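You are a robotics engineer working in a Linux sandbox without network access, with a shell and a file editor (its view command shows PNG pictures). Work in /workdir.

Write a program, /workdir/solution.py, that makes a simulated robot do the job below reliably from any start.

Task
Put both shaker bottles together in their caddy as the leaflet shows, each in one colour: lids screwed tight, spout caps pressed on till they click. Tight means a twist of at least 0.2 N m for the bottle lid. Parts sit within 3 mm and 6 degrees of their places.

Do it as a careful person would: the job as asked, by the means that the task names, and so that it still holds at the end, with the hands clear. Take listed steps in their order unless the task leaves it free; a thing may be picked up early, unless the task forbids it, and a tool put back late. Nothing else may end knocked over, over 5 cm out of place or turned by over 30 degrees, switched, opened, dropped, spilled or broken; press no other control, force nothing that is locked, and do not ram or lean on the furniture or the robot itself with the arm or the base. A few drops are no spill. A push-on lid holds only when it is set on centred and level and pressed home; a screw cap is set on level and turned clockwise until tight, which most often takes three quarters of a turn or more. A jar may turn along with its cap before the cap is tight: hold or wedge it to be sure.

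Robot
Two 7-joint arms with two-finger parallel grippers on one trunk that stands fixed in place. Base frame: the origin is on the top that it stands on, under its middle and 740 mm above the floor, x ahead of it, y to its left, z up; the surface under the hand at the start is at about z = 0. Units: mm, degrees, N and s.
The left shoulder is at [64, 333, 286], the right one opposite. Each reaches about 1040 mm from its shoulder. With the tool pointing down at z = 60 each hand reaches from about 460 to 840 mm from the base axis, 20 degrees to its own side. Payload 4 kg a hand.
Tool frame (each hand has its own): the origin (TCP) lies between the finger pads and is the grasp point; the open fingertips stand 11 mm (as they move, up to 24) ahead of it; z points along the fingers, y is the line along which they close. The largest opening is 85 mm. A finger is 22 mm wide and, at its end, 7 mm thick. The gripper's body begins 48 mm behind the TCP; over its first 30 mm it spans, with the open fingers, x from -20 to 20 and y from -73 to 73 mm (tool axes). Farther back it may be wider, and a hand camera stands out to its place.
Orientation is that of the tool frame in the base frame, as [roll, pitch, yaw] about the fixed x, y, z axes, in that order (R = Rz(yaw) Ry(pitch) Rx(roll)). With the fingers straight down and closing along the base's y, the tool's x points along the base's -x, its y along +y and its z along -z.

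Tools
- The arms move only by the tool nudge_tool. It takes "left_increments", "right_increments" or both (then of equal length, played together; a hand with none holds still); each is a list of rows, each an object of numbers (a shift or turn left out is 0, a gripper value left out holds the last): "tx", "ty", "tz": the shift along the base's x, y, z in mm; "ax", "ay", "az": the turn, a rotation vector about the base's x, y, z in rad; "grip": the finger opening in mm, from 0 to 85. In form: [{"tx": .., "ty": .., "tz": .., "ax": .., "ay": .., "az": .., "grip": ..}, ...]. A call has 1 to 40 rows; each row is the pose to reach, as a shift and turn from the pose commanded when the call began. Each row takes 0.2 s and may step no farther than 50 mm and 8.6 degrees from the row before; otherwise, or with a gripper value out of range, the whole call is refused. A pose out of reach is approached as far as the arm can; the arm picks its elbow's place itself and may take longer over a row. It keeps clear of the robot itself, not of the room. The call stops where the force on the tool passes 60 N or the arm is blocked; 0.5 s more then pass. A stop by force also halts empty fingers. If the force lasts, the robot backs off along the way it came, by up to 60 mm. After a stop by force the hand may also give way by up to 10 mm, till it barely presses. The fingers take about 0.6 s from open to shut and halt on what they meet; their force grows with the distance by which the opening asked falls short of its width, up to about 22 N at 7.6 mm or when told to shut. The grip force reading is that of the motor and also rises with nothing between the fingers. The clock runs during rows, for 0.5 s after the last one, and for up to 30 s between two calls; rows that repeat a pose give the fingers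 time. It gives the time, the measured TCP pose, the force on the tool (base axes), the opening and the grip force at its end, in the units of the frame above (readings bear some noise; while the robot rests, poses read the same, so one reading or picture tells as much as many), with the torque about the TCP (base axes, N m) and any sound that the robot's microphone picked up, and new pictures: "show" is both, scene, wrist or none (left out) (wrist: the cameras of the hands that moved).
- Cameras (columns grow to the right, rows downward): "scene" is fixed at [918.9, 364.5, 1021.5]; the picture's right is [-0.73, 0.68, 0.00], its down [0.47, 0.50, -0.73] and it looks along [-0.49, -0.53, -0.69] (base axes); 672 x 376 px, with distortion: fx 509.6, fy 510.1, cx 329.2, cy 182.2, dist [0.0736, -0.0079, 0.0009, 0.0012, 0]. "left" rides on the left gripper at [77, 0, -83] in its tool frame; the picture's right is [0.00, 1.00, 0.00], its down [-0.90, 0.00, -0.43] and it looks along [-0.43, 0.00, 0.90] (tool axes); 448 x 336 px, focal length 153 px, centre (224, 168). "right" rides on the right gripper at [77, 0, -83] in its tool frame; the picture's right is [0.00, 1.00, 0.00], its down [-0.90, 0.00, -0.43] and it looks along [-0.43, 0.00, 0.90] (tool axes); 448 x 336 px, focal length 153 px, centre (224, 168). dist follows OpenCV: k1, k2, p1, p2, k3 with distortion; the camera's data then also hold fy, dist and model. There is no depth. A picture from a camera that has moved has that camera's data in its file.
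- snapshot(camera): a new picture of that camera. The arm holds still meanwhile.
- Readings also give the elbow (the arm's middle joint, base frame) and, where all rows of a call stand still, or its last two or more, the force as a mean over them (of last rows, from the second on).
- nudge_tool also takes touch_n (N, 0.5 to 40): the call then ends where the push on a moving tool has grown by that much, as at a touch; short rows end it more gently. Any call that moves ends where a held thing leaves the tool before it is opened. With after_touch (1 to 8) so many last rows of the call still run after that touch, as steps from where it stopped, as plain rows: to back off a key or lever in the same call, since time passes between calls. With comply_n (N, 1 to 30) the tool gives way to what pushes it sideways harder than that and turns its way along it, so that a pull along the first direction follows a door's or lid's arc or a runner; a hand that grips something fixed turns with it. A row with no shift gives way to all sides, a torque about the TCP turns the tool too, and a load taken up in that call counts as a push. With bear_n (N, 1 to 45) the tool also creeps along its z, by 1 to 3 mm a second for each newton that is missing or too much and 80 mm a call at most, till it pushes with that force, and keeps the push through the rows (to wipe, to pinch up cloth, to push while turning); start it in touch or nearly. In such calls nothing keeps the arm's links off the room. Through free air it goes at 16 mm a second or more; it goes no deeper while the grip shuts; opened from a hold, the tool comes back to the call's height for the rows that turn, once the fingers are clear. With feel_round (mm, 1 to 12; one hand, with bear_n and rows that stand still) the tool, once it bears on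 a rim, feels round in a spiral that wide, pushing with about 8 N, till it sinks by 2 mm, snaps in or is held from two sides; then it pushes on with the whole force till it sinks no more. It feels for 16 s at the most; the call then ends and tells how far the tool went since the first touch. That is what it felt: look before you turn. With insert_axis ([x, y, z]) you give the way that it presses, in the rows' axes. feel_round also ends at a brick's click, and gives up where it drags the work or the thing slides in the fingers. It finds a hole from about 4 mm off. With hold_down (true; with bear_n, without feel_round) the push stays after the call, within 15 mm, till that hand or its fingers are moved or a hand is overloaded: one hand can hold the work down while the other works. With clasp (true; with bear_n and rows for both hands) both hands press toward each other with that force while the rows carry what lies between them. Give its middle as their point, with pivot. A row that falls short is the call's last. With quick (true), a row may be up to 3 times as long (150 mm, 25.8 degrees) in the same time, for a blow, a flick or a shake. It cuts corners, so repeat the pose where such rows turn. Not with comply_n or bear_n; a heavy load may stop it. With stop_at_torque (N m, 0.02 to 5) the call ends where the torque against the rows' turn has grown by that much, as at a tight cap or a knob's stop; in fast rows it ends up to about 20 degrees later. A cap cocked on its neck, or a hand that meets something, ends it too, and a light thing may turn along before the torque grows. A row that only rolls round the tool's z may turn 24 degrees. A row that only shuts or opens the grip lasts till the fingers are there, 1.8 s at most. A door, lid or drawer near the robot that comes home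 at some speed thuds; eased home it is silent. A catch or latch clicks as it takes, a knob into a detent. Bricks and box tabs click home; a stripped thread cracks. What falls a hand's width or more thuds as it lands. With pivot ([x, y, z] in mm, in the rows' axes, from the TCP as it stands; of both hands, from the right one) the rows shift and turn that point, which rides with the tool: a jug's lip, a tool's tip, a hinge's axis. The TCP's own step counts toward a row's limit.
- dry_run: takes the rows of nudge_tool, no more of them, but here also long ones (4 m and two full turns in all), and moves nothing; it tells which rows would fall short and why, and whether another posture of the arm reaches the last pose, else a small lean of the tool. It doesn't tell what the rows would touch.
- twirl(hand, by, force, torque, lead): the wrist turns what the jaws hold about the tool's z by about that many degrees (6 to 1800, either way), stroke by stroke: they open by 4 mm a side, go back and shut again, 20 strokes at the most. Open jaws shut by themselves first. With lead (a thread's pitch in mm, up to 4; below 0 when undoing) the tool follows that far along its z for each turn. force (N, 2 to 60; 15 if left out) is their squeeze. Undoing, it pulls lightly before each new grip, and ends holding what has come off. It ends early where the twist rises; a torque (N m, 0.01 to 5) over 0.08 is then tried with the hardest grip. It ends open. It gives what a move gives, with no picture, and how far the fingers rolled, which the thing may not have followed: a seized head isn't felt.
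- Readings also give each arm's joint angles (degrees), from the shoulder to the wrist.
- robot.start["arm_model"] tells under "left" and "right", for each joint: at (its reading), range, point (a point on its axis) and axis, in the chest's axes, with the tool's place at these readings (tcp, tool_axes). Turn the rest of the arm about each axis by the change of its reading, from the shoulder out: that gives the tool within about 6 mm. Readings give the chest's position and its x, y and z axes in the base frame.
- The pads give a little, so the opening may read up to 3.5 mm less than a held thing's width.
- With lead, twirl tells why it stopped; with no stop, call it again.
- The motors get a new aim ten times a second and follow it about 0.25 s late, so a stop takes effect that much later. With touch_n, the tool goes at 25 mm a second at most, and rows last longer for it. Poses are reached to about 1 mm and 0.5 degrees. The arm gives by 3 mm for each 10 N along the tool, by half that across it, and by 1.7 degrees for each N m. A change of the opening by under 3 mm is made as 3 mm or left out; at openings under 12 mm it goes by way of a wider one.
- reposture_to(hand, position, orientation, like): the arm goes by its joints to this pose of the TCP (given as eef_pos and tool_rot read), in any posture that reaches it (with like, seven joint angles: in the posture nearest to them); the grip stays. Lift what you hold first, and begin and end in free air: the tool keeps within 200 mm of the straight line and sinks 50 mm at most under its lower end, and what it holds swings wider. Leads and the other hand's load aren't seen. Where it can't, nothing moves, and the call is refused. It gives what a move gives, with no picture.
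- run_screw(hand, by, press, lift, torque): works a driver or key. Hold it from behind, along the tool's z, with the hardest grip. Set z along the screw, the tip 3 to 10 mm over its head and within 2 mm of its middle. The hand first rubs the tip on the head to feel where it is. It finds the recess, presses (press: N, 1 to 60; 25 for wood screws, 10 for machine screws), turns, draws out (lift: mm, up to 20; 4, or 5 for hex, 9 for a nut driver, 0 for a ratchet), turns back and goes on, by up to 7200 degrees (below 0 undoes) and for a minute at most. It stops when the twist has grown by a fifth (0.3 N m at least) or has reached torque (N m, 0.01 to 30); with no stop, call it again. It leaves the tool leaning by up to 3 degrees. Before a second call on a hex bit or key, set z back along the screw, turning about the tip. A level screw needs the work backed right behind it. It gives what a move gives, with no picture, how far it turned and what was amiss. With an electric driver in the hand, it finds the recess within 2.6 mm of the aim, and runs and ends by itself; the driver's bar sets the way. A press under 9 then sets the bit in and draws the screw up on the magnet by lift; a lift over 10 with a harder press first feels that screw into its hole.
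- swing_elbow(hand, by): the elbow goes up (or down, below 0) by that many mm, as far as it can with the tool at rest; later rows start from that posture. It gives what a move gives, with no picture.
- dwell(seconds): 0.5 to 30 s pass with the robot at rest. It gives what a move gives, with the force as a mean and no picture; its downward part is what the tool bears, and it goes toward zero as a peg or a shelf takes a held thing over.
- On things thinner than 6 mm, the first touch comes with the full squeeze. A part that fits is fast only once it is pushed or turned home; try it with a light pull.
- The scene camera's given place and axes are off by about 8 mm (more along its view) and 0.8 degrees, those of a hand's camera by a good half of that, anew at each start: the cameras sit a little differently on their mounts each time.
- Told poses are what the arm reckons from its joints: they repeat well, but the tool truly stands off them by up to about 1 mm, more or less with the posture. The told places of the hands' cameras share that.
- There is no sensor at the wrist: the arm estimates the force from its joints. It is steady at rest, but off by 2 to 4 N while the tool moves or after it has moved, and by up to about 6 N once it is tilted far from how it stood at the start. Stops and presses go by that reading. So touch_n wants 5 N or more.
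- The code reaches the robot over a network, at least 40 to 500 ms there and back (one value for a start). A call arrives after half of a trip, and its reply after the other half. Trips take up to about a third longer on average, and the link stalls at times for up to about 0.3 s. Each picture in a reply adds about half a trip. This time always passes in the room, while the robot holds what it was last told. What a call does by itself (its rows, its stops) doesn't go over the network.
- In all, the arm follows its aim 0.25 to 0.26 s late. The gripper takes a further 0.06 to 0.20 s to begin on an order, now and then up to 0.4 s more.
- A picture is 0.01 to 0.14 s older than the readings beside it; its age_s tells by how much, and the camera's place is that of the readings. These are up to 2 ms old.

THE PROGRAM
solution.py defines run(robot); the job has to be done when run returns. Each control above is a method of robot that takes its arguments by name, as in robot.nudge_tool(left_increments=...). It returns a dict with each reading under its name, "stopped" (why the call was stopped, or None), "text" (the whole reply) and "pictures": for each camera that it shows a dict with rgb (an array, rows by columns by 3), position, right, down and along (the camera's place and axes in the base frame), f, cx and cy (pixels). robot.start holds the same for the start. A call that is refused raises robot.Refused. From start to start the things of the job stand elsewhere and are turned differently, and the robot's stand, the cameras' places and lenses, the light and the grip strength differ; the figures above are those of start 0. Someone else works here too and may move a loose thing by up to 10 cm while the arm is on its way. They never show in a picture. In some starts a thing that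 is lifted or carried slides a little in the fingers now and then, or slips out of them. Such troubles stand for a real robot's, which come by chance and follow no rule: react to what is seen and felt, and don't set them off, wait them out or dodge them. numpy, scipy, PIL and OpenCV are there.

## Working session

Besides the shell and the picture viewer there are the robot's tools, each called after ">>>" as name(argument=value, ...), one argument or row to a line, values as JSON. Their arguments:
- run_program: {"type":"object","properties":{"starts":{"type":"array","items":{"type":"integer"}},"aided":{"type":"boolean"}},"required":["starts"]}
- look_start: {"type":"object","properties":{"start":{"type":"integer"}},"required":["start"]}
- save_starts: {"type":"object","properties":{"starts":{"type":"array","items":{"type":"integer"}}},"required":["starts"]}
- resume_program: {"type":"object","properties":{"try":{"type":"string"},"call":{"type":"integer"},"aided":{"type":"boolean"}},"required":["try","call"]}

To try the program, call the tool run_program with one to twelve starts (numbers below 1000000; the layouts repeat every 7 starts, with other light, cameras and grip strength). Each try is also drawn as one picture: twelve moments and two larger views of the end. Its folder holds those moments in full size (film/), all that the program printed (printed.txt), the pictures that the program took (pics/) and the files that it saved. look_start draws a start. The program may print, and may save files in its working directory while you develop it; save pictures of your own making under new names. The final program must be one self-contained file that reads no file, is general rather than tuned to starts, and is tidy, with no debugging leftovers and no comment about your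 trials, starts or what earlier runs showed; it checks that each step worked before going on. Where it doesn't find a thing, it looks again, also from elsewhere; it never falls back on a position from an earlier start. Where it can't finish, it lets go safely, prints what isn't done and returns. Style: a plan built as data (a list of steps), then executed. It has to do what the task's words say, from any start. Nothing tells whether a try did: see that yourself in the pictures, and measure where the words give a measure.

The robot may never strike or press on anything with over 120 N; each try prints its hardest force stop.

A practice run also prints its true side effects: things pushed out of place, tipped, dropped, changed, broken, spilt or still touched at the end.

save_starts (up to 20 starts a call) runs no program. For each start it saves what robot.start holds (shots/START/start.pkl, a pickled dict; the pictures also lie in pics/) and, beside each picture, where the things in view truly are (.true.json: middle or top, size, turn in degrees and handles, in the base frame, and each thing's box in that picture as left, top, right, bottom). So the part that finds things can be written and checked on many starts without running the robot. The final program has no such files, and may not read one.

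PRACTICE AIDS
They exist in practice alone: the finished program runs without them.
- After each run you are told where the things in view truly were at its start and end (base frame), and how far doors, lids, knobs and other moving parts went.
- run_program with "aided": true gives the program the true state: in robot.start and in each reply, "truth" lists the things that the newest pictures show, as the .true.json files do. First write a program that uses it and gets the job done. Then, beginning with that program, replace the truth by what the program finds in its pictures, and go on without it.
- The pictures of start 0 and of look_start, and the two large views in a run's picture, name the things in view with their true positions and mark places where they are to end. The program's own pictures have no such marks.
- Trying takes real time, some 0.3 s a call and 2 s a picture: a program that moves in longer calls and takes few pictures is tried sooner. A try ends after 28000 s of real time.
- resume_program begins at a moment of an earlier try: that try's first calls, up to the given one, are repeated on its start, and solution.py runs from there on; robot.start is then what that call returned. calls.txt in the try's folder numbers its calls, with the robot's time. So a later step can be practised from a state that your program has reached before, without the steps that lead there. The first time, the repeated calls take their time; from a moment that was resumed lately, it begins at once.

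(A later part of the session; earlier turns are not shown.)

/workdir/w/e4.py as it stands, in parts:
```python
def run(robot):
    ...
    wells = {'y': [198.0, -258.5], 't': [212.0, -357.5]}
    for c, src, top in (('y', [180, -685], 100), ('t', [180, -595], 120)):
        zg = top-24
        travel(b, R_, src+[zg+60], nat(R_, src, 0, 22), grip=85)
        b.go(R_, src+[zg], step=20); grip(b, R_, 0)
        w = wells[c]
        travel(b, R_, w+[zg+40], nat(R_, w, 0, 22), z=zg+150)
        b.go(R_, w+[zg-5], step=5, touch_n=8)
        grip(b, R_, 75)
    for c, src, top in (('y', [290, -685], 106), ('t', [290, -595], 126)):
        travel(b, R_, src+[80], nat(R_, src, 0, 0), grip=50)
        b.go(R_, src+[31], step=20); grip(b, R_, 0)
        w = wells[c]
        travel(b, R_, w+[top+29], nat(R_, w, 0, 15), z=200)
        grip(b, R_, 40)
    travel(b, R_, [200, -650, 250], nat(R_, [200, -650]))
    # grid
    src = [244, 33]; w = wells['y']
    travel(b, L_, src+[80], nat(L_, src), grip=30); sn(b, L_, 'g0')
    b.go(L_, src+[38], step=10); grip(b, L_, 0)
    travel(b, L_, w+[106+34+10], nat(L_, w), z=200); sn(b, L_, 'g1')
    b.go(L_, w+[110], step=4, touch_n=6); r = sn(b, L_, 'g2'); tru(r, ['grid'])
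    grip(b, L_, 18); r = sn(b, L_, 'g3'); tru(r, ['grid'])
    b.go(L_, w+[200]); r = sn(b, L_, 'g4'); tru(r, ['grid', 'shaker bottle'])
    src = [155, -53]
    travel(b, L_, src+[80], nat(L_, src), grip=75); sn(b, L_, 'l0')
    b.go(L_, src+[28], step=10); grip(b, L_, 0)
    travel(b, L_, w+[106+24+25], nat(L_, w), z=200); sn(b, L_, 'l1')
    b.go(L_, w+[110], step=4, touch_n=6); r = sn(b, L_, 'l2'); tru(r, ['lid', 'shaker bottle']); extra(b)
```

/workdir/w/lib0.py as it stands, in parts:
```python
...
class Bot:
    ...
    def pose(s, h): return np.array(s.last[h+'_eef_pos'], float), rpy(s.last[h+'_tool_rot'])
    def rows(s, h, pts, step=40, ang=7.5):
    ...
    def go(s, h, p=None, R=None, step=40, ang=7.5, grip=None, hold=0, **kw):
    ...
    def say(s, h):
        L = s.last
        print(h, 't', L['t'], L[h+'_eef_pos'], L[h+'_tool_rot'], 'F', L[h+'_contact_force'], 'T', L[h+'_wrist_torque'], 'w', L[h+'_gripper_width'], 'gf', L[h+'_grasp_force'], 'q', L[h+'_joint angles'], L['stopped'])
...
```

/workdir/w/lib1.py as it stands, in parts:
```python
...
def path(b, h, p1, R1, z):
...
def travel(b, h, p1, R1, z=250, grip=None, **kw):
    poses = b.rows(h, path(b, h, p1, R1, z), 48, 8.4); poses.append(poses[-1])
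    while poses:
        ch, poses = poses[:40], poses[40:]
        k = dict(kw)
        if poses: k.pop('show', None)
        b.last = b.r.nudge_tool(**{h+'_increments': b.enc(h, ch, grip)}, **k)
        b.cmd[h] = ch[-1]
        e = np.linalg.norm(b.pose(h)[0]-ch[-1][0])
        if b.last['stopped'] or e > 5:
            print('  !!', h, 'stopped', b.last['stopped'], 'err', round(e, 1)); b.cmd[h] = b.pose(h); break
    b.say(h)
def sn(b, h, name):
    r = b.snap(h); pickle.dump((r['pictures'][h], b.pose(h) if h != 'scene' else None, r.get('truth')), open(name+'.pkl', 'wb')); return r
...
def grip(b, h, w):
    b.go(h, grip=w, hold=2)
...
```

```bash
cd /workdir; cut -c1-230 runs/006_start0/printed.txt | grep -v "   T " | head -50
```

```text
left t 5.5 [330.0, 60.1, 300.3] [-179.9, -0.1, -44.8] F [1.7, 1.2, 1.3] T [-0.13, 0.14, -0.12] w 85.1 gf 0.1 q [69.4, 11.4, 30.1, 96.3, -5.8, 73.8, 6.6] None
right t 10.6 [179.8, -685.4, 135.5] [179.9, 21.9, -71.3] F [0.7, 1.3, 0.8] T [-0.11, -0.02, 0.14] w 85.1 gf 0.0 q [-70.5, 36.3, 1.4, 93.7, -0.5, 71.9, 0.8] None
right t 12.0 [180.2, -684.9, 76.2] [179.9, 22.1, -71.3] F [0.5, 1.9, 1.7] T [-0.08, -0.05, 0.1] w 85.1 gf 0.0 q [-71.3, 42.1, 0.2, 96.3, 0.0, 63.7, 0.1] None
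right t 13.8 [180.0, -685.0, 76.4] [179.9, 22.0, -71.3] F [0.2, 2.6, 4.1] T [-0.11, -0.1, 0.08] w 50.0 gf 22.2 q [-71.2, 42.0, 0.2, 96.3, 0.0, 63.7, 0.1] None
right t 19.8 [197.6, -258.6, 116.0] [179.9, 22.0, 27.3] F [0.0, -1.9, -0.7] T [0.44, -0.1, 0.05] w 49.2 gf 20.8 q [-3.2, 23.5, -38.6, 134.6, 14.8, 50.0, -20.3] None
  !! right stopped stopped in row 7 (right hand): the force on the tool changed by as much as was asked; the commanded pose now lies on the row's line, as far along as the tool got err 19.1
right t 21.9 [197.4, -259.3, 90.1] [179.9, 22.1, 27.3] F [-0.9, -0.9, -0.5] T [0.13, 0.04, 0.03] w 49.2 gf 21.1 q [0.0, 28.0, -35.3, 136.3, 18.6, 44.4, -23.9] stopped in row 7 (right hand): the force on the tool changed by as much
right t 23.7 [198.0, -259.4, 90.0] [179.9, 22.1, 27.2] F [-0.1, -0.6, -0.4] T [-0.1, -0.04, 0.09] w 75.6 gf 0.1 q [-0.1, 28.1, -35.3, 136.2, 18.6, 44.5, -23.9] None
right t 28.8 [180.2, -594.4, 155.8] [180.0, 21.9, -65.6] F [0.7, 0.7, 0.5] T [-0.03, 0.07, 0.13] w 85.1 gf 0.0 q [-64.3, 25.8, 1.9, 109.1, -0.6, 67.1, 0.9] None
right t 30.3 [180.8, -594.3, 95.8] [180.0, 21.9, -65.6] F [1.3, -0.4, 0.9] T [-0.11, 0.17, 0.06] w 85.1 gf 0.1 q [-65.3, 32.5, 0.5, 112.6, -0.2, 56.9, 0.4] None
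right t 32.1 [181.0, -594.5, 96.1] [180.0, 21.8, -65.6] F [1.5, -0.4, 1.3] T [-0.07, 0.19, 0.05] w 57.6 gf 21.8 q [-65.3, 32.4, 0.5, 112.6, -0.2, 56.8, 0.3] None
right t 36.3 [213.0, -356.3, 135.7] [-179.8, 21.9, -10.0] F [0.5, -0.7, 0.2] T [-0.03, 0.01, 0.15] w 57.6 gf 21.8 q [-30.9, 17.0, -24.8, 133.3, 6.5, 53.3, -9.2] None
  !! right stopped stopped in row 9 (right hand): the force on the tool changed by as much as was asked; the commanded pose now lies on the row's line, as far along as the tool got err 11.0
right t 38.8 [212.1, -357.3, 102.0] [-179.8, 22.0, -10.0] F [-0.1, -0.7, -0.4] T [0.03, 0.04, 0.01] w 56.8 gf 19.8 q [-28.6, 22.8, -22.7, 136.0, 9.7, 45.3, -12.4] stopped in row 9 (right hand): the force on the tool changed by as 
right t 40.6 [212.7, -356.5, 101.9] [-179.8, 22.0, -10.0] F [-0.9, -0.8, 0.1] T [0.15, 0.02, -0.02] w 75.2 gf 0.0 q [-28.4, 22.9, -22.7, 135.9, 9.6, 45.4, -12.5] None
  !! right stopped stopped in row 19 (right hand): the force on the tool passed its limit at 72 N (the readings are from after the stop); the commanded pose is now the measured one err 52.7
right t 45.0 [289.6, -685.9, 132.7] [-179.9, 0.2, -57.3] F [0.2, 1.7, 1.7] T [-0.08, -0.03, 0.03] w 54.3 gf 21.0 q [-58.6, 27.8, -1.6, 105.6, 0.8, 46.8, -0.7] stopped in row 19 (right hand): the force on the tool passed its limit 
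  !! right stopped None err 6.1
right t 47.0 [291.2, -686.4, 36.8] [180.0, -0.2, -57.4] F [-2.4, -0.1, 17.1] T [-0.09, -0.12, 0.09] w 56.0 gf 20.2 q [-57.6, 38.4, -0.6, 110.5, 0.7, 30.8, -0.9] None
right t 48.4 [291.3, -686.4, 36.6] [179.8, -0.3, -57.4] F [-1.5, -0.1, 16.2] T [-0.11, -0.01, 0.2] w 56.0 gf 19.6 q [-57.4, 38.4, -0.4, 110.6, 0.8, 30.7, -1.1] None
right t 53.9 [196.8, -256.5, 132.3] [179.7, 15.4, 27.3] F [-0.5, -2.2, 16.2] T [-0.02, 0.14, 0.06] w 55.7 gf 18.9 q [-5.5, 14.2, -39.1, 137.6, 10.1, 47.3, -14.5] None
right t 56.2 [196.6, -256.1, 132.6] [179.8, 15.5, 27.2] F [0.1, -0.7, 1.2] T [0.19, 0.19, -0.02] w 55.7 gf 18.9 q [-5.6, 14.1, -39.1, 137.6, 9.8, 47.4, -14.4] None
  !! right stopped None err 7.2
right t 61.2 [289.4, -592.8, 73.2] [-179.8, 0.5, -49.1] F [-0.5, -0.5, 0.8] T [0.22, 0.14, -0.1] w 55.7 gf 19.4 q [-50.3, 28.1, -1.4, 122.7, 1.0, 29.7, -0.9] None
  !! right stopped None err 7.3
right t 62.6 [291.8, -597.0, 37.8] [-179.7, -0.2, -49.0] F [1.4, 0.3, 15.1] T [-0.11, 0.03, -0.05] w 55.7 gf 19.2 q [-50.4, 33.4, -1.2, 123.9, 1.0, 22.5, -0.5] None
right t 64.0 [291.8, -597.0, 37.8] [-179.8, -0.2, -49.0] F [1.4, 0.5, 15.4] T [-0.13, 0.02, -0.07] w 55.7 gf 19.8 q [-50.3, 33.4, -1.1, 123.9, 1.0, 22.6, -0.6] None
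  !! right stopped None err 7.6
right t 67.3 [209.2, -355.4, 148.2] [179.4, 15.6, -10.3] F [0.6, 0.1, 0.5] T [0.02, -0.07, 0.03] w 55.7 gf 18.9 q [-25.9, 8.2, -18.3, 137.0, 3.0, 50.9, -5.0] None
right t 68.7 [209.4, -355.5, 148.3] [179.4, 15.6, -10.4] F [0.6, 0.1, 0.7] T [0.02, -0.08, 0.04] w 55.7 gf 18.6 q [-26.0, 8.2, -18.3, 137.0, 3.0, 50.9, -5.0] None
right t 72.5 [199.9, -650.3, 250.7] [-179.6, 0.1, -66.3] F [0.9, 1.6, -0.2] T [-0.06, 0.14, -0.1] w 55.7 gf 18.2 q [-60.1, 9.3, 8.0, 107.4, -1.8, 63.5, 2.5] None
left t 75.8 [243.8, 32.9, 80.4] [-179.8, 0.1, -58.2] F [2.2, 1.1, 1.6] T [-0.24, 0.22, -0.02] w 30.4 gf 0.0 q [71.3, 27.3, 17.4, 123.1, -14.8, 31.5, 15.2] None
left t 77.9 [244.6, 32.9, 38.1] [-179.8, 0.1, -58.2] F [0.8, 2.2, 1.9] T [-0.23, 0.01, 0.08] w 30.4 gf 0.1 q [67.9, 33.4, 13.3, 124.7, -17.9, 23.7, 17.9] None
left t 79.7 [244.5, 33.0, 38.3] [-179.8, 0.1, -58.2] F [0.9, 2.2, 1.9] T [-0.24, 0.01, 0.08] w 10.8 gf 21.9 q [67.9, 33.4, 13.3, 124.8, -17.9, 23.6, 17.9] None
left t 83.5 [198.6, -258.6, 150.7] [-179.8, 0.1, -76.8] F [1.4, 2.0, 2.8] T [-0.23, 0.17, -0.04] w 10.8 gf 22.0 q [83.5, 47.8, 14.7, 63.2, -11.3, 70.5, 7.1] None
  !! left stopped stopped in row 9 (left hand): the force on the tool changed by as much as was asked; the commanded pose now lies on the row's line, as far along as the tool got err 16.1
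left t 86.4 [198.1, -259.2, 126.1] [-179.8, 0.2, -76.8] F [0.7, 2.7, 2.5] T [-0.35, 0.06, 0.06] w 10.8 gf 22.2 q [83.4, 49.3, 14.1, 64.9, -11.4, 67.3, 7.2] stopped in row 9 (left hand): the force on the tool changed by as much as 
left t 88.3 [198.6, -258.6, 126.3] [-179.8, 0.2, -76.8] F [0.6, 1.9, 0.8] T [-0.28, 0.03, -0.03] w 18.1 gf 0.0 q [83.4, 49.2, 14.1, 65.0, -11.3, 67.2, 7.3] None
left t 89.9 [198.8, -257.4, 200.3] [-179.8, -0.1, -76.8] F [1.5, 2.6, 0.1] T [-0.34, 0.14, -0.1] w 18.1 gf 0.1 q [83.0, 45.1, 14.0, 59.0, -10.0, 76.8, 6.2] None
left t 93.7 [154.7, -51.5, 80.0] [179.8, -0.3, -75.9] F [0.2, 2.5, 1.4] T [-0.33, -0.12, -0.02] w 75.2 gf 0.0 q [84.0, 30.5, 11.4, 115.3, -10.6, 34.8, 10.5] None
left t 96.0 [154.7, -51.9, 27.6] [179.8, -0.3, -75.9] F [0.4, 2.1, 0.4] T [-0.27, 0.01, 0.04] w 75.2 gf 0.1 q [81.8, 37.4, 8.6, 117.2, -12.4, 26.0, 12.1] None
left t 97.8 [154.9, -52.2, 27.7] [179.8, -0.4, -75.9] F [0.4, 2.0, 0.2] T [-0.27, 0.02, 0.03] w 51.7 gf 21.6 q [81.8, 37.4, 8.6, 117.1, -12.4, 26.0, 12.1] None
  !! left stopped stopped in row 4 (left hand): the held thing left the tool; the commanded pose is now the measured one err 212.4
left t 99.2 [155.2, -51.7, 178.0] [179.9, -0.3, -75.9] F [2.0, 2.0, -0.7] T [-0.32, 0.14, -0.09] w 2.9 gf 2.5 q [87.0, 20.1, 14.8, 108.4, -6.6, 52.0, 6.9] stopped in row 4 (left hand): the held thing left the tool; the commanded p
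  !! left stopped stopped in row 12 (left hand): the force on the tool changed by as much as was asked; the commanded pose now lies on the row's line, as far along as the tool got err 27.2
left t 111.4 [192.3, -233.6, 119.2] [179.9, -0.2, -75.9] F [1.3, 3.0, 0.5] T [-0.46, 0.09, 0.1] w 0.0 gf 12.7 q [83.1, 45.9, 12.6, 73.2, -10.4, 61.8, 6.6] stopped in row 12 (left hand): the force on the tool changed by as much as 
   >> ["left joints allow a turn about the tool's z of: [210.0, -190.0]", 'stops so far: 1, the hardest at 72 N', "stopped in row 12 (left hand): the force on the tool changed by as much as was asked; the commanded pose now lies o
```

View /workdir/runs/006_start0/film.png

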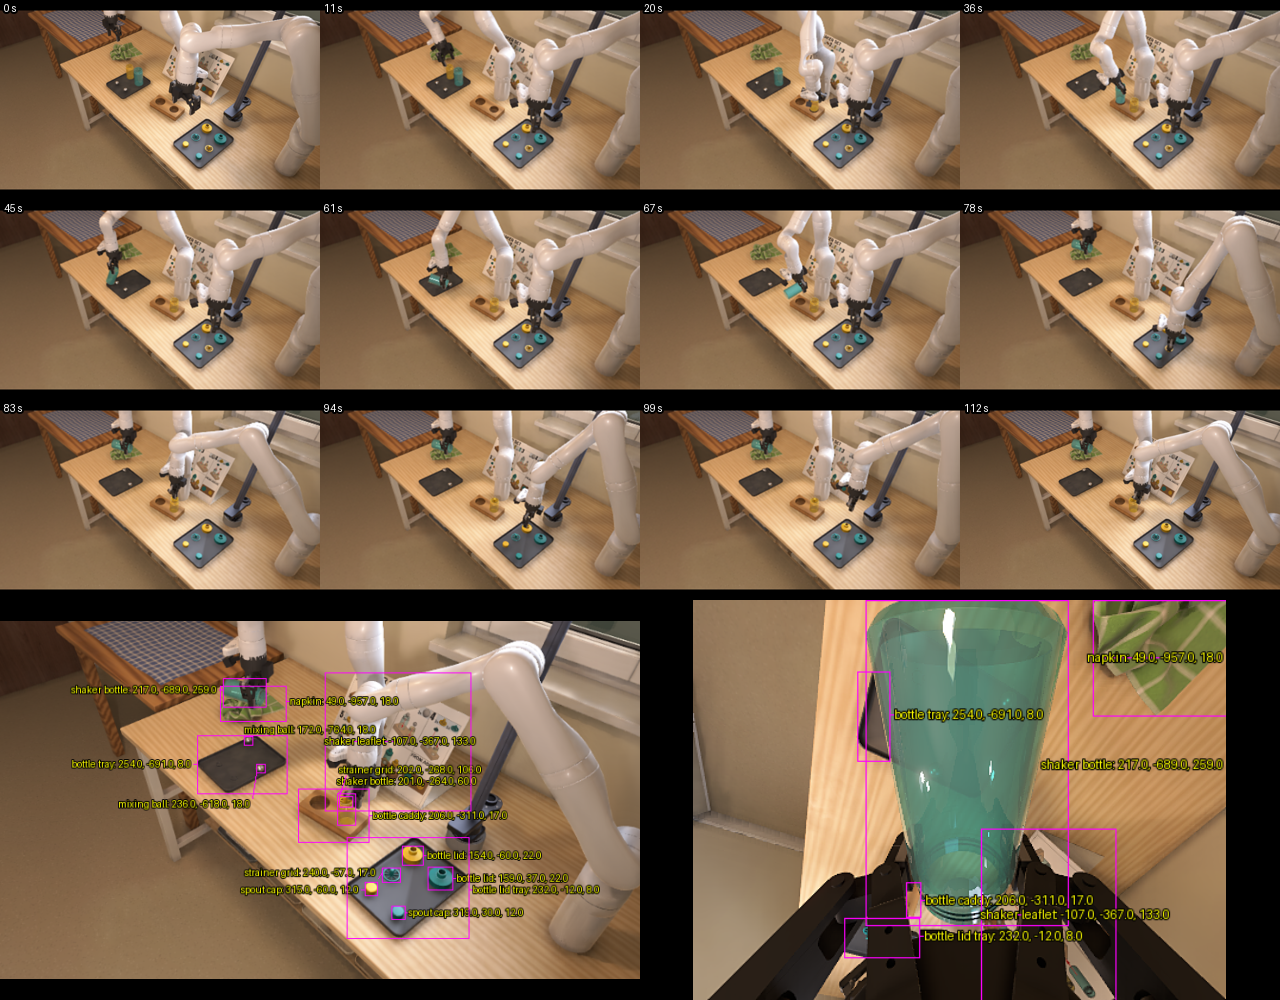

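```bash
cd /workdir; python3 - <<'E'
s=open('w/e4.py').read()
s=s.replace("        grip(b, R_, 75)\n","        grip(b, R_, 75); b.go(R_, w+[zg+80])\n")
s=s.replace("src+[28], step=10","src+[26.5], step=10")
open('w/e4.py','w').write(s)
E
cat w/lib0.py w/kin0.py w/lib1.py w/e4.py > solution.py
```

```text
(no output)
```

>>> run_program(
  starts=[7],
  aided=true,
)

```text
start 7: the program ran to its end; ended at 123 s after 47 calls; force stops 1, the hardest at 60 N; side effects: shaker lid is still touched; picture: runs/007_start7/film.png
truly, at the start (base frame, mm): bottle caddy middle [205.0, -308.0, 17.0], turned 98.0 degrees; shaker bottle middle [180.0, -595.0, 62.0], turned 90.0 degrees; mixing ball middle [290.0, -595.0, 18.0], turned 90.0 degrees; strainer grid middle [240.0, -57.0, 17.0], turned 87.0 degrees; shaker bottle middle [180.0, -685.0, 52.0], turned 90.0 degrees; mixing ball middle [290.0, -685.0, 18.0], turned 90.0 degrees; strainer grid middle [244.0, 33.0, 17.0], turned 87.0 degrees; bottle lid middle [159.0, 37.0, 22.0], turned 87.0 degrees; spout cap middle [319.0, 30.0, 12.0], turned 87.0 degrees; bottle lid middle [155.0, -53.0, 22.0], turned 87.0 degrees; spout cap middle [315.0, -60.0, 12.0], turned 87.0 degrees; bottle tray middle [230.0, -640.0, 8.0], turned 90.0 degrees; napkin middle [49.0, -957.0, 18.0], its own corners [[84.0, -911.0, 1.0], [134.0, -979.0, 15.0], [20.0, -1058.0, 1.0], [-68.0, -847.0, 1.0]], 32% lying open; bottle lid tray middle [232.0, -12.0, 8.0], turned 87.0 degrees
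truly, at the end (base frame, mm): bottle caddy middle [205.0, -308.0, 17.0], turned 98.0 degrees; shaker bottle middle [212.0, -357.0, 68.0], turned 146.0 degrees; mixing ball middle [290.0, -593.0, 18.0], turned 91.0 degrees; strainer grid middle [240.0, -57.0, 17.0], turned 87.0 degrees; shaker bottle middle [253.0, -628.0, 29.0], turned -92.0 degrees; mixing ball middle [303.0, -715.0, 18.0], turned -172.0 degrees; strainer grid middle [198.0, -258.0, 23.0], turned 69.0 degrees; bottle lid middle [159.0, 37.0, 22.0], turned 87.0 degrees; spout cap middle [319.0, 30.0, 12.0], turned 87.0 degrees; bottle lid middle [198.0, -259.0, 104.0], turned 87.0 degrees; spout cap middle [315.0, -60.0, 12.0], turned 87.0 degrees; bottle tray middle [230.0, -640.0, 8.0], turned 90.0 degrees; bottle lid tray middle [232.0, -12.0, 8.0], turned 87.0 degrees; shaker leaflet middle [-107.0, -367.0, 133.0], turned 89.0 degrees; napkin middle [49.0, -957.0, 18.0], its own corners [[84.0, -911.0, 1.0], [134.0, -979.0, 15.0], [20.0, -1058.0, 1.0], [-68.0, -847.0, 1.0]], 32% lying open

left t 106.5 [198.2, -258.3, 200.1] [-179.7, -0.1, -77.0] F [1.6, -1.6, -0.5] T [0.34, 0.3, 0.04] w 17.6 gf 0.1 q [73.8, 45.4, -6.8, 58.3, 5.3, 76.5, -2.8] None
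   T {'name': 'shaker bottle', 'centre': [212.0, -357.0, 68.0], 'size': [58.0, 58.0, 116.0], 'yaw': 146.0, 'tilt': 0, 'foot_top_z': [10.0, 126.0]}
   T {'name': 'strainer grid', 'centre': [240.0, -57.0, 17.0], 'size': [46.0, 46.0, 25.0], 'yaw': 87.0, 'tilt': 0, 'foot_top_z': [4.0, 29.0]}
   T {'name': 'shaker bottle', 'centre': [253.0, -628.0, 29.0], 'size': [51.0, 51.0, 96.0], 'yaw': -92.0, 'tilt': 90, 'foot_top_z': [-6.0, 65.0]}
   T {'name': 'strainer grid', 'centre': [198.0, -258.0, 23.0], 'size': [39.0, 39.0, 25.0], 'yaw': 69.0, 'tilt': 0, 'foot_top_z': [10.0, 35.0]}
left t 110.5 [155.1, -51.9, 80.0] [-179.9, 0.1, -76.5] F [0.5, -0.6, 0.5] T [0.13, 0.01, 0.08] w 75.2 gf 0.0 q [70.9, 31.0, -6.8, 114.3, 6.2, 35.1, -5.4] None
left t 113.1 [155.0, -52.1, 26.7] [-179.9, 0.1, -76.5] F [1.6, -0.9, 1.3] T [-0.02, 0.35, 0.2] w 75.2 gf 0.0 q [72.1, 37.9, -5.4, 116.3, 7.6, 26.2, -6.7] None
left t 115.0 [155.1, -52.6, 27.1] [-179.9, 0.0, -76.3] F [1.1, -0.4, 3.0] T [0.03, 0.26, 0.17] w 51.1 gf 33.7 q [72.1, 37.9, -5.4, 116.3, 7.6, 26.2, -6.8] None
left t 118.2 [197.8, -258.2, 155.0] [-180.0, 0.2, -76.7] F [2.5, -2.1, 0.4] T [0.43, 0.36, 0.0] w 51.1 gf 33.6 q [73.6, 47.7, -6.8, 62.3, 5.3, 70.6, -3.2] None
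left t 122.1 [198.1, -258.3, 110.2] [-180.0, 0.3, -76.7] F [1.6, -0.1, 1.9] T [0.12, 0.23, 0.08] w 51.1 gf 34.1 q [73.5, 50.4, -6.7, 65.5, 5.7, 64.7, -3.5] None
   T {'name': 'shaker bottle', 'centre': [212.0, -357.0, 68.0], 'size': [58.0, 58.0, 116.0], 'yaw': 146.0, 'tilt': 0, 'foot_top_z': [10.0, 126.0]}
   T {'name': 'shaker bottle', 'centre': [253.0, -628.0, 29.0], 'size': [51.0, 51.0, 96.0], 'yaw': -92.0, 'tilt': 90, 'foot_top_z': [-6.0, 65.0]}
   T {'name': 'bottle lid', 'centre': [159.0, 37.0, 22.0], 'size': [60.0, 60.0, 35.0], 'yaw': 87.0, 'tilt': 0, 'foot_top_z': [4.0, 39.0]}
   T {'name': 'bottle lid', 'centre': [198.0, -259.0, 104.0], 'size': [53.0, 53.0, 35.0], 'yaw': 87.0, 'tilt': 0, 'foot_top_z': [87.0, 122.0]}
   T {'name': 'bottle lid tray', 'centre': [232.0, -12.0, 8.0], 'size': [190.0, 270.0, 16.0], 'yaw': 87.0, 'tilt': 0, 'foot_top_z': [0.0, 16.0]}
   >> ["left joints allow a turn about the tool's z of: [200.0, -200.0]", 'stops so far: 1, the hardest at 60 N'] {'stopped': None, "left joints allow a turn about the tool's z of": [200.0, -200.0], 'stops so far': '1, the hardest at 60 N'}
```

```bash
cd /workdir; cut -c1-200 runs/007_start7/printed.txt | grep -v "   T " | sed -n 2,36p
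```

```text
right t 10.8 [180.2, -684.7, 135.5] [180.0, 22.1, -71.3] F [1.2, 0.1, -1.0] T [0.12, 0.28, 0.06] w 85.2 gf 0.0 q [-69.3, 36.4, 3.4, 93.6, -1.7, 72.1, 1.9] None
right t 12.3 [179.8, -684.6, 76.0] [180.0, 22.2, -71.3] F [0.3, -0.5, 0.3] T [0.05, -0.04, 0.15] w 85.2 gf 0.1 q [-69.2, 42.1, 3.6, 96.3, -2.2, 63.8, 2.4] None
right t 14.1 [179.9, -684.9, 76.4] [180.0, 22.1, -71.3] F [-0.4, -0.6, 0.1] T [0.06, -0.1, 0.11] w 50.0 gf 33.8 q [-69.2, 42.0, 3.6, 96.4, -2.2, 63.8, 2.4] None
  !! right stopped stopped in row 4 (right hand): the held thing left the tool; the commanded pose is now the measured one err 438.4
right t 15.7 [180.2, -684.9, 216.2] [-179.9, 21.8, -71.2] F [0.8, -0.2, -0.9] T [-0.06, 0.23, -0.1] w 0.0 gf 23.2 q [-69.5, 30.1, 3.2, 87.6, -1.2, 84.2, 1.7] stopped in row 4 (right hand): the held th
  !! right stopped None err 39.8
right t 32.7 [194.8, -347.6, 101.7] [-179.9, 22.0, -71.1] F [-0.1, -1.3, -2.2] T [0.27, 0.15, -0.2] w 0.0 gf 24.1 q [-83.3, 31.6, -62.9, 144.7, 18.7, 36.2, -67.2] None
right t 34.8 [194.5, -346.2, 101.4] [-179.9, 21.9, -71.1] F [0.3, -2.1, -1.5] T [0.4, 0.18, -0.2] w 75.6 gf 0.1 q [-83.0, 31.4, -62.8, 144.9, 18.4, 35.9, -67.1] None
  !! right stopped None err 80.8
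right t 37.3 [196.6, -327.8, 114.4] [179.8, 22.0, -71.2] F [0.4, -1.6, -1.9] T [0.43, 0.08, -0.13] w 75.6 gf 0.0 q [-87.1, 47.1, -87.7, 144.9, 36.8, 47.1, -102.6] None
right t 41.2 [179.9, -594.9, 155.5] [-179.9, 22.0, -65.5] F [1.3, 0.0, -1.0] T [0.05, 0.26, -0.08] w 85.2 gf 0.2 q [-110.5, 67.4, -93.9, 107.3, 47.6, 96.9, -63.2] None
right t 42.7 [179.9, -594.5, 95.4] [-179.8, 22.1, -65.5] F [-0.1, 0.5, -0.5] T [-0.07, 0.12, -0.08] w 85.2 gf 0.1 q [-109.6, 72.9, -88.6, 110.9, 54.3, 92.0, -64.7] None
right t 44.6 [180.3, -594.7, 95.9] [-179.8, 21.9, -65.5] F [0.3, 0.3, 0.0] T [-0.03, 0.19, -0.06] w 57.6 gf 33.6 q [-109.6, 72.8, -88.7, 110.9, 54.3, 91.9, -64.7] None
right t 48.9 [211.2, -356.8, 135.6] [-179.8, 22.0, -10.1] F [1.5, -0.4, -0.7] T [-0.01, 0.17, -0.11] w 57.6 gf 33.7 q [-64.7, 54.0, -91.3, 132.7, 39.4, 75.1, -65.5] None
  !! right stopped stopped in row 9 (right hand): the force on the tool changed by as much as was asked; the commanded pose now lies on the row's line, as far along as the tool got err 11.2
right t 51.5 [211.7, -357.4, 102.2] [-179.7, 22.0, -10.1] F [0.6, 0.4, 0.5] T [0.11, 0.02, 0.01] w 57.6 gf 33.9 q [-61.7, 57.0, -85.2, 135.0, 45.3, 70.7, -68.1] stopped in row 9 (right hand): the forc
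right t 53.4 [211.7, -357.4, 102.1] [-179.7, 22.0, -10.1] F [0.4, 0.2, 0.1] T [0.13, 0.03, 0.01] w 74.8 gf 0.0 q [-61.7, 57.0, -85.2, 135.0, 45.3, 70.7, -68.2] None
right t 54.6 [211.5, -357.3, 175.5] [-179.7, 21.8, -10.1] F [0.4, 0.3, -1.2] T [-0.03, 0.15, -0.21] w 74.8 gf 0.1 q [-68.7, 49.9, -97.4, 129.1, 33.1, 80.1, -61.7] None
right t 59.0 [290.4, -684.7, 79.7] [179.8, 0.1, -57.3] F [1.0, 0.0, 0.0] T [-0.03, 0.23, 0.01] w 50.0 gf 0.1 q [-99.6, 67.1, -82.7, 107.4, 69.9, 77.1, -61.3] None
right t 60.4 [290.4, -684.6, 30.6] [179.8, 0.1, -57.2] F [0.5, -0.2, 0.8] T [0.0, 0.12, -0.03] w 50.0 gf 0.0 q [-98.4, 71.4, -77.9, 109.2, 75.7, 73.2, -63.8] None
right t 62.5 [290.4, -685.0, 30.6] [179.8, 0.0, -57.3] F [0.3, -0.3, 0.8] T [0.02, 0.11, -0.02] w 0.0 gf 24.3 q [-98.5, 71.4, -77.9, 109.1, 75.7, 73.2, -63.8] None
right t 68.2 [197.9, -258.6, 135.3] [179.8, 15.1, 27.2] F [0.7, 0.7, 0.7] T [-0.09, 0.01, -0.1] w 0.0 gf 24.4 q [-30.9, 48.3, -94.1, 137.0, 41.1, 68.9, -66.0] None
right t 70.1 [198.0, -258.7, 135.3] [179.8, 15.0, 27.2] F [0.8, 0.7, 0.8] T [-0.09, 0.02, -0.11] w 40.0 gf 0.2 q [-30.9, 48.2, -94.2, 137.0, 41.1, 68.8, -66.0] None
right t 75.2 [290.6, -594.7, 79.6] [179.8, 0.0, -49.2] F [1.2, 0.4, -0.4] T [-0.03, 0.18, -0.04] w 50.0 gf 0.1 q [-96.0, 70.0, -90.5, 120.9, 72.5, 80.5, -72.7] None
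  !! right stopped stopped in row 3 (right hand): the force on the tool passed its limit at 60 N (the readings are from after the stop); the commanded pose is now the measured one err 37.7
right t 76.4 [290.4, -594.7, 68.7] [179.7, -0.1, -49.2] F [-0.3, 0.8, 0.4] T [-0.04, 0.03, 0.04] w 50.0 gf 0.1 q [-95.7, 70.8, -89.1, 121.5, 74.0, 79.6, -73.4] stopped in row 3 (right hand): the force
right t 78.5 [290.3, -594.8, 68.3] [179.6, -0.1, -49.3] F [0.7, 0.2, -0.2] T [0.0, 0.13, 0.06] w 0.0 gf 27.2 q [-95.7, 70.8, -89.0, 121.5, 74.1, 79.6, -73.5] None
right t 81.8 [211.5, -357.0, 155.2] [-180.0, 15.1, -10.1] F [0.9, 0.4, 0.0] T [-0.09, 0.14, -0.1] w 0.0 gf 26.9 q [-68.7, 54.3, -103.8, 135.2, 40.2, 78.0, -72.4] None
right t 83.7 [211.5, -357.1, 155.1] [-179.9, 15.1, -10.2] F [0.9, 0.3, 0.0] T [-0.08, 0.15, -0.1] w 40.0 gf 0.0 q [-68.8, 54.4, -103.8, 135.3, 40.3, 78.0, -72.4] None
right t 87.4 [198.9, -650.0, 249.7] [-179.8, 0.3, -66.3] F [1.6, -0.1, -1.9] T [0.07, 0.34, -0.03] w 40.0 gf 0.1 q [-116.8, 58.1, -109.6, 105.8, 53.5, 97.4, -63.3] None
left t 90.6 [243.6, 33.5, 80.3] [-179.8, 0.1, -58.5] F [1.9, 0.4, -1.4] T [-0.05, 0.53, 0.15] w 30.4 gf 0.1 q [56.4, 27.0, -2.4, 122.7, 2.5, 30.5, -2.2] None
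left t 93.0 [244.0, 33.4, 37.9] [-179.8, 0.1, -58.5] F [1.6, -1.4, 2.5] T [0.06, 0.27, 0.2] w 30.4 gf 0.1 q [56.8, 33.2, -1.8, 124.4, 3.1, 22.6, -2.7] None
left t 94.9 [244.0, 33.4, 38.1] [-179.8, 0.1, -58.5] F [1.6, -1.6, 2.7] T [0.08, 0.25, 0.2] w 10.8 gf 33.1 q [56.7, 33.2, -1.9, 124.4, 3.1, 22.6, -2.7] None
left t 98.7 [198.5, -258.5, 149.8] [-179.7, -0.1, -77.0] F [1.2, 0.8, 2.6] T [-0.06, 0.19, 0.18] w 10.8 gf 33.8 q [73.9, 47.7, -6.3, 63.1, 5.4, 69.3, -3.0] None
left t 102.2 [197.9, -257.5, 109.7] [-179.6, -0.1, -77.0] F [1.6, -1.0, 1.9] T [0.14, 0.32, 0.07] w 10.8 gf 33.5 q [73.9, 50.0, -6.2, 66.3, 5.7, 63.9, -3.4] None
```

View /workdir/runs/007_start7/film.png

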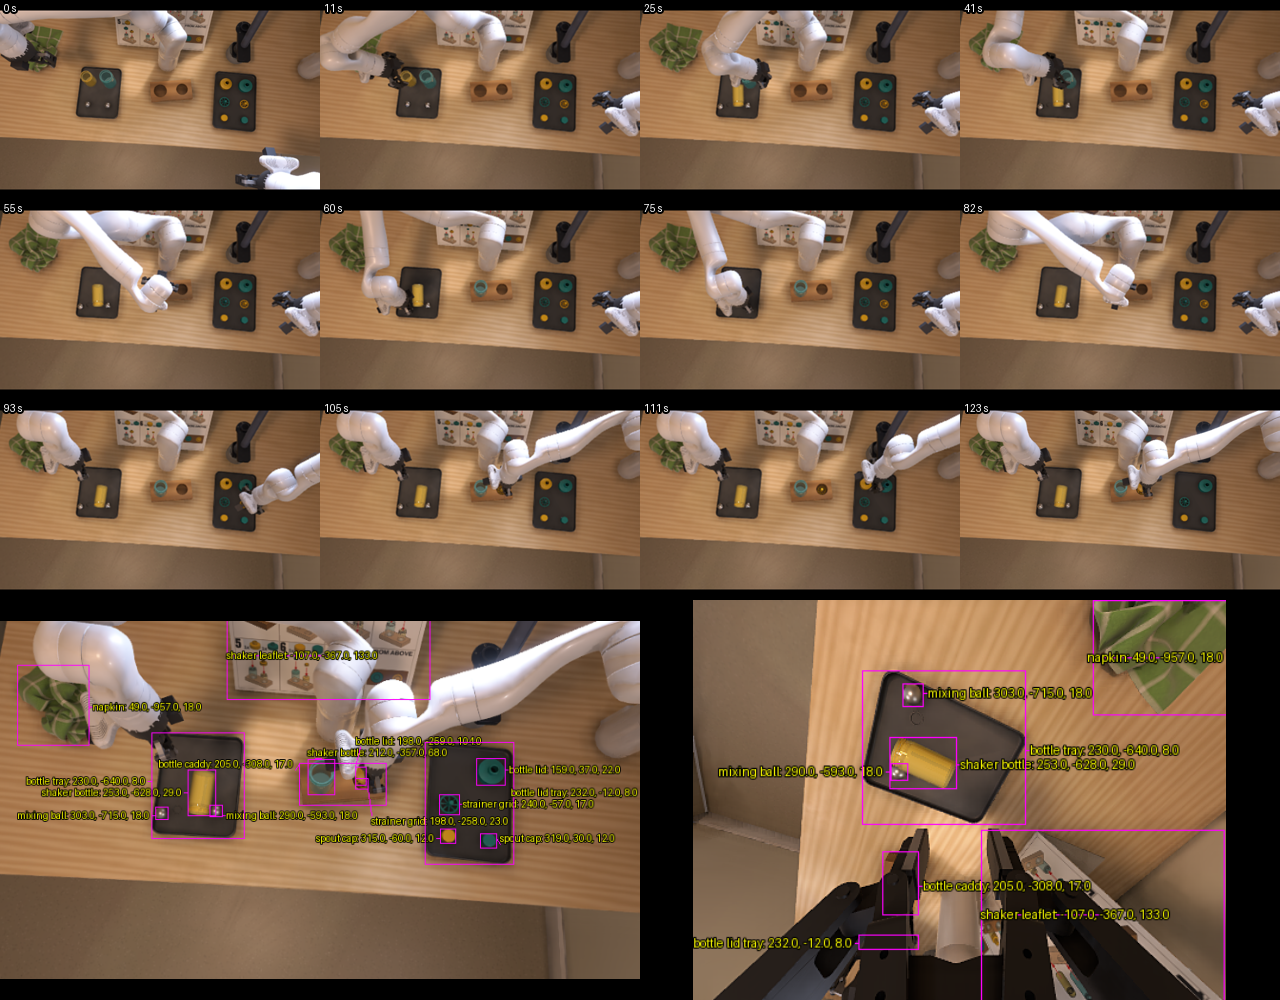

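```bash
cd /workdir; python3 - <<'E'
s=open('w/lib1.py').read()
s=s.replace("b.rows(h, path(b, h, p1, R1, z), 48, 8.4)","b.rows(h, path(b, h, p1, R1, z), 30, 8.4)")
s=s.replace("b.cmd[h] = b.pose(h); break\n    b.say(h)","b.cmd[h] = b.pose(h); raise SystemExit\n    b.say(h)")
open('w/lib1.py','w').write(s)
E
cat w/lib0.py w/kin0.py w/lib1.py w/e4.py > solution.py
```

```text
(no output)
```

>>> run_program(
  starts=[14,21],
  aided=true,
)

```text
start 14: the program ran to its end; ended at 117 s after 46 calls; force stops 0; side effects: shaker lid is still touched; picture: runs/008_start14/film.png
truly, at the start (base frame, mm): bottle caddy middle [205.0, -308.0, 17.0], turned 98.0 degrees; shaker bottle middle [180.0, -595.0, 62.0], turned 90.0 degrees; mixing ball middle [290.0, -595.0, 18.0], turned 90.0 degrees; strainer grid middle [240.0, -57.0, 17.0], turned 87.0 degrees; shaker bottle middle [180.0, -685.0, 52.0], turned 90.0 degrees; mixing ball middle [290.0, -685.0, 18.0], turned 90.0 degrees; strainer grid middle [244.0, 33.0, 17.0], turned 87.0 degrees; bottle lid middle [159.0, 37.0, 22.0], turned 87.0 degrees; spout cap middle [319.0, 30.0, 12.0], turned 87.0 degrees; bottle lid middle [155.0, -53.0, 22.0], turned 87.0 degrees; spout cap middle [315.0, -60.0, 12.0], turned 87.0 degrees; bottle tray middle [230.0, -640.0, 8.0], turned 90.0 degrees; napkin middle [49.0, -957.0, 18.0], its own corners [[84.0, -911.0, 1.0], [134.0, -979.0, 15.0], [20.0, -1058.0, 1.0], [-68.0, -847.0, 1.0]], 32% lying open; bottle lid tray middle [232.0, -12.0, 8.0], turned 87.0 degrees
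truly, at the end (base frame, mm): bottle caddy middle [205.0, -308.0, 17.0], turned 98.0 degrees; shaker bottle middle [211.0, -358.0, 68.0], turned 145.0 degrees; mixing ball middle [209.0, -357.0, 29.0], turned 128.0 degrees; strainer grid middle [240.0, -57.0, 17.0], turned 87.0 degrees; shaker bottle middle [198.0, -258.0, 58.0], turned -171.0 degrees; mixing ball middle [191.0, -262.0, 29.0], turned 161.0 degrees; bottle lid middle [159.0, 37.0, 22.0], turned 87.0 degrees; spout cap middle [319.0, 30.0, 12.0], turned 87.0 degrees; bottle lid middle [198.0, -258.0, 118.0], turned 87.0 degrees; spout cap middle [315.0, -60.0, 12.0], turned 87.0 degrees; bottle tray middle [230.0, -640.0, 8.0], turned 90.0 degrees; bottle lid tray middle [232.0, -12.0, 8.0], turned 87.0 degrees; shaker leaflet middle [-107.0, -367.0, 133.0], turned 89.0 degrees; napkin middle [49.0, -957.0, 18.0], its own corners [[84.0, -911.0, 1.0], [134.0, -979.0, 15.0], [20.0, -1058.0, 1.0], [-68.0, -847.0, 1.0]], 32% lying open
 [154.8, -52.2, 79.7] [179.9, -0.2, -75.9] F [1.6, -0.7, 1.2] T [0.1, 0.2, 0.07] w 75.5 gf 0.1 q [79.6, 30.5, 5.3, 115.0, -4.9, 34.5, 4.9] None
left t 107.8 [155.1, -52.6, 26.2] [179.9, -0.2, -76.0] F [1.1, -0.6, -0.3] T [0.02, 0.16, 0.1] w 75.5 gf 0.1 q [78.5, 37.6, 3.8, 116.8, -5.6, 25.6, 5.6] None
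left t 109.4 [155.0, -52.7, 26.2] [179.9, -0.2, -76.0] F [1.0, -0.5, -0.2] T [0.01, 0.16, 0.09] w 51.7 gf 37.9 q [78.5, 37.6, 3.8, 116.8, -5.6, 25.6, 5.5] None
left t 114.2 [197.8, -258.0, 154.8] [-179.8, -0.2, -76.4] F [2.3, -0.8, -0.6] T [0.14, 0.41, 0.08] w 51.7 gf 37.7 q [80.0, 46.9, 6.9, 63.4, -5.1, 69.8, 2.9] None
  !! left stopped stopped in row 11 (left hand): the force on the tool changed by as much as was asked; the commanded pose now lies on the row's line, as far along as the tool got err 12.1
left t 117.1 [197.6, -258.0, 122.1] [-179.8, -0.2, -76.4] F [0.5, -0.4, 1.8] T [0.16, 0.15, 0.14] w 51.7 gf 37.4 q [79.9, 48.8, 6.4, 65.9, -5.1, 65.4, 2.9] stopped in row 11 (left hand): the force on the tool changed by as much as was asked; the commanded pose now lies on the row's line, as far along as the tool got
   T {'name': 'shaker bottle', 'centre': [211.0, -358.0, 68.0], 'size': [58.0, 58.0, 116.0], 'yaw': 145.0, 'tilt': 0, 'foot_top_z': [10.0, 126.0]}
   T {'name': 'shaker bottle', 'centre': [198.0, -258.0, 58.0], 'size': [51.0, 51.0, 96.0], 'yaw': -171.0, 'tilt': 0, 'foot_top_z': [10.0, 106.0]}
   T {'name': 'bottle lid', 'centre': [159.0, 37.0, 22.0], 'size': [60.0, 60.0, 35.0], 'yaw': 87.0, 'tilt': 0, 'foot_top_z': [4.0, 39.0]}
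   T {'name': 'bottle lid', 'centre': [198.0, -258.0, 118.0], 'size': [53.0, 53.0, 35.0], 'yaw': 87.0, 'tilt': 0, 'foot_top_z': [100.0, 135.0]}
   T {'name': 'bottle lid tray', 'centre': [232.0, -12.0, 8.0], 'size': [190.0, 270.0, 16.0], 'yaw': 87.0, 'tilt': 0, 'foot_top_z': [0.0, 16.0]}
   >> ["left joints allow a turn about the tool's z of: [60.0, -200.0]", "stopped in row 11 (left hand): the force on the tool changed by as much as was asked; the commanded pose now lies on the row's line, as far along as the tool got"] {'stopped': "stopped in row 11 (left hand): the force on the tool changed by as much as was asked; the commanded pose now lies on the row's line, as far along as the tool got", "left joints allow a turn about the tool's z of": [60.0, -200.0], 'stopped in row 11 (left hand)': "the force on the tool changed by as much as was asked; the commanded pose now lies on the row's line, as far along as the tool got"}

start 21: the program ran to its end; ended at 129 s after 46 calls; force stops 0; side effects: shaker lid is still touched; picture: runs/008_start21/film.png
truly, at the start (base frame, mm): bottle caddy middle [205.0, -308.0, 17.0], turned 98.0 degrees; shaker bottle middle [180.0, -595.0, 62.0], turned 90.0 degrees; mixing ball middle [290.0, -595.0, 18.0], turned 90.0 degrees; strainer grid middle [240.0, -57.0, 17.0], turned 87.0 degrees; shaker bottle middle [180.0, -685.0, 52.0], turned 90.0 degrees; mixing ball middle [290.0, -685.0, 18.0], turned 90.0 degrees; strainer grid middle [244.0, 33.0, 17.0], turned 87.0 degrees; bottle lid middle [159.0, 37.0, 22.0], turned 87.0 degrees; spout cap middle [319.0, 30.0, 12.0], turned 87.0 degrees; bottle lid middle [155.0, -53.0, 22.0], turned 87.0 degrees; spout cap middle [315.0, -60.0, 12.0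], turned 87.0 degrees; bottle tray middle [230.0, -640.0, 8.0], turned 90.0 degrees; bottle lid tray middle [232.0, -12.0, 8.0], turned 87.0 degrees; napkin middle [49.0, -957.0, 18.0], its own corners [[84.0, -911.0, 1.0], [134.0, -979.0, 15.0], [20.0, -1058.0, 1.0], [-68.0, -847.0, 1.0]], 32% lying open
truly, at the end (base frame, mm): bottle caddy middle [205.0, -308.0, 17.0], turned 98.0 degrees; shaker bottle middle [212.0, -357.0, 68.0], turned 145.0 degrees; mixing ball middle [207.0, -357.0, 29.0], turned 128.0 degrees; strainer grid middle [240.0, -57.0, 17.0], turned 87.0 degrees; shaker bottle middle [198.0, -259.0, 58.0], turned -171.0 degrees; mixing ball middle [204.0, -256.0, 29.0], turned 164.0 degrees; bottle lid middle [159.0, 37.0, 22.0], turned 87.0 degrees; spout cap middle [319.0, 30.0, 12.0], turned 87.0 degrees; bottle lid middle [198.0, -259.0, 118.0], turned 88.0 degrees; spout cap middle [315.0, -60.0, 12.0], turned 87.0 degrees; bottle tray middle [230.0, -640.0, 8.0], turned 90.0 degrees; bottle lid tray middle [232.0, -12.0, 8.0], turned 87.0 degrees; shaker leaflet middle [-107.0, -367.0, 133.0], turned 89.0 degrees; napkin middle [49.0, -957.0, 18.0], its own corners [[84.0, -911.0, 1.0], [134.0, -979.0, 15.0], [20.0, -1058.0, 1.0], [-68.0, -847.0, 1.0]], 32% lying open
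 79.8] [-179.8, 0.1, -75.8] F [-2.2, 2.0, 3.6] T [-0.27, -0.19, 0.06] w 75.2 gf 0.1 q [70.2, 31.2, -8.0, 114.3, 7.4, 35.2, -7.3] None
left t 118.4 [154.7, -51.9, 26.5] [-179.8, 0.2, -75.8] F [-0.9, 1.5, 2.8] T [-0.2, -0.07, 0.06] w 75.2 gf 0.0 q [71.5, 38.0, -6.2, 116.3, 9.0, 26.3, -8.8] None
left t 120.2 [154.8, -52.1, 26.4] [-179.8, 0.1, -75.8] F [-1.3, 1.1, 2.7] T [-0.13, -0.11, 0.02] w 51.4 gf 22.0 q [71.6, 38.0, -6.2, 116.3, 9.1, 26.2, -8.8] None
left t 125.2 [198.0, -257.7, 154.7] [-179.9, -0.1, -76.8] F [-0.7, 1.1, 1.6] T [-0.07, -0.06, 0.02] w 51.1 gf 21.2 q [72.9, 47.5, -8.2, 62.9, 6.5, 69.9, -3.9] None
  !! left stopped stopped in row 11 (left hand): the force on the tool changed by as much as was asked; the commanded pose now lies on the row's line, as far along as the tool got err 13.8
left t 128.6 [198.3, -258.0, 123.8] [-179.9, -0.1, -76.8] F [-0.6, 3.2, 3.4] T [-0.49, -0.05, -0.03] w 51.1 gf 21.8 q [72.9, 49.3, -8.1, 65.1, 6.8, 65.9, -4.2] stopped in row 11 (left hand): the force on the tool changed by as much as was asked; the commanded pose now lies on the row's line, as far along as the tool got
   T {'name': 'shaker bottle', 'centre': [212.0, -357.0, 68.0], 'size': [58.0, 58.0, 116.0], 'yaw': 145.0, 'tilt': 0, 'foot_top_z': [10.0, 126.0]}
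   T {'name': 'shaker bottle', 'centre': [198.0, -259.0, 58.0], 'size': [51.0, 51.0, 96.0], 'yaw': -171.0, 'tilt': 0, 'foot_top_z': [10.0, 106.0]}
   T {'name': 'bottle lid', 'centre': [159.0, 37.0, 22.0], 'size': [60.0, 60.0, 35.0], 'yaw': 87.0, 'tilt': 0, 'foot_top_z': [4.0, 39.0]}
   T {'name': 'bottle lid', 'centre': [198.0, -259.0, 118.0], 'size': [53.0, 53.0, 35.0], 'yaw': 88.0, 'tilt': 0, 'foot_top_z': [100.0, 135.0]}
   T {'name': 'bottle lid tray', 'centre': [232.0, -12.0, 8.0], 'size': [190.0, 270.0, 16.0], 'yaw': 87.0, 'tilt': 0, 'foot_top_z': [0.0, 16.0]}
   >> ["left joints allow a turn about the tool's z of: [60.0, -200.0]", "stopped in row 11 (left hand): the force on the tool changed by as much as was asked; the commanded pose now lies on the row's line, as far along as the tool got"] {'stopped': "stopped in row 11 (left hand): the force on the tool changed by as much as was asked; the commanded pose now lies on the row's line, as far along as the tool got", "left joints allow a turn about the tool's z of": [60.0, -200.0], 'stopped in row 11 (left hand)': "the force on the tool changed by as much as was asked; the commanded pose now lies on the row's line, as far along as the tool got"}
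```

```bash
cd /workdir; grep -A6 "t 9[0-9]\.\|t 10[0-9]\." runs/008_start21/printed.txt | grep "grid" | cut -c1-170; cat >> w/lib1.py <<'E'
import builtins
_log = open('log.txt', 'w')
def print(*a): builtins.print(*a, file=_log, flush=True)
def tru(r, names):
    for t in r['truth']:
        if any(n in t['name'] for n in names): print('   T', t['name'], t['centre'], t['size'][0], 'yaw', t['yaw'], 'tilt', t['tilt'], t['foot_top_z'], {k: v for k, v in t.items() if k not in ('name','centre','size','yaw','tilt','foot_top_z','box')})
def extra(b):
    print('   >>', [l for l in b.last['text'].split('\n') if not l.startswith(('left_', 'right_', 'chest', 't:'))])
E
cat > w/e5.py <<'E'
def run(robot):
    b = Bot(robot); L_ = 'left'
    for i in range(5):
        b.last = robot.twirl(hand=L_, by=120, lead=3, torque=0.3, force=25); b.say(L_); extra(b)
        r = sn(b, L_, 'tw%d' % i); tru(r, ['bottle lid', 'shaker bottle', 'caddy'])
E
cat w/lib0.py w/kin0.py w/lib1.py w/e5.py > solution.py
```

```text
   T {'name': 'strainer grid', 'centre': [240.0, -57.0, 17.0], 'size': [46.0, 46.0, 25.0], 'yaw': 87.0, 'tilt': 0, 'foot_top_z': [4.0, 29.0]}
   T {'name': 'strainer grid', 'centre': [198.0, -259.0, 105.0], 'size': [39.0, 39.0, 25.0], 'yaw': 69.0, 'tilt': 1, 'foot_top_z': [92.0, 117.0]}
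   T {'name': 'strainer grid', 'centre': [240.0, -57.0, 17.0], 'size': [46.0, 46.0, 25.0], 'yaw': 87.0, 'tilt': 0, 'foot_top_z': [4.0, 29.0]}
   T {'name': 'strainer grid', 'centre': [198.0, -258.0, 105.0], 'size': [39.0, 39.0, 25.0], 'yaw': 69.0, 'tilt': 0, 'foot_top_z': [92.0, 117.0]}
   T {'name': 'strainer grid', 'centre': [240.0, -57.0, 17.0], 'size': [46.0, 46.0, 25.0], 'yaw': 87.0, 'tilt': 0, 'foot_top_z': [4.0, 29.0]}
```

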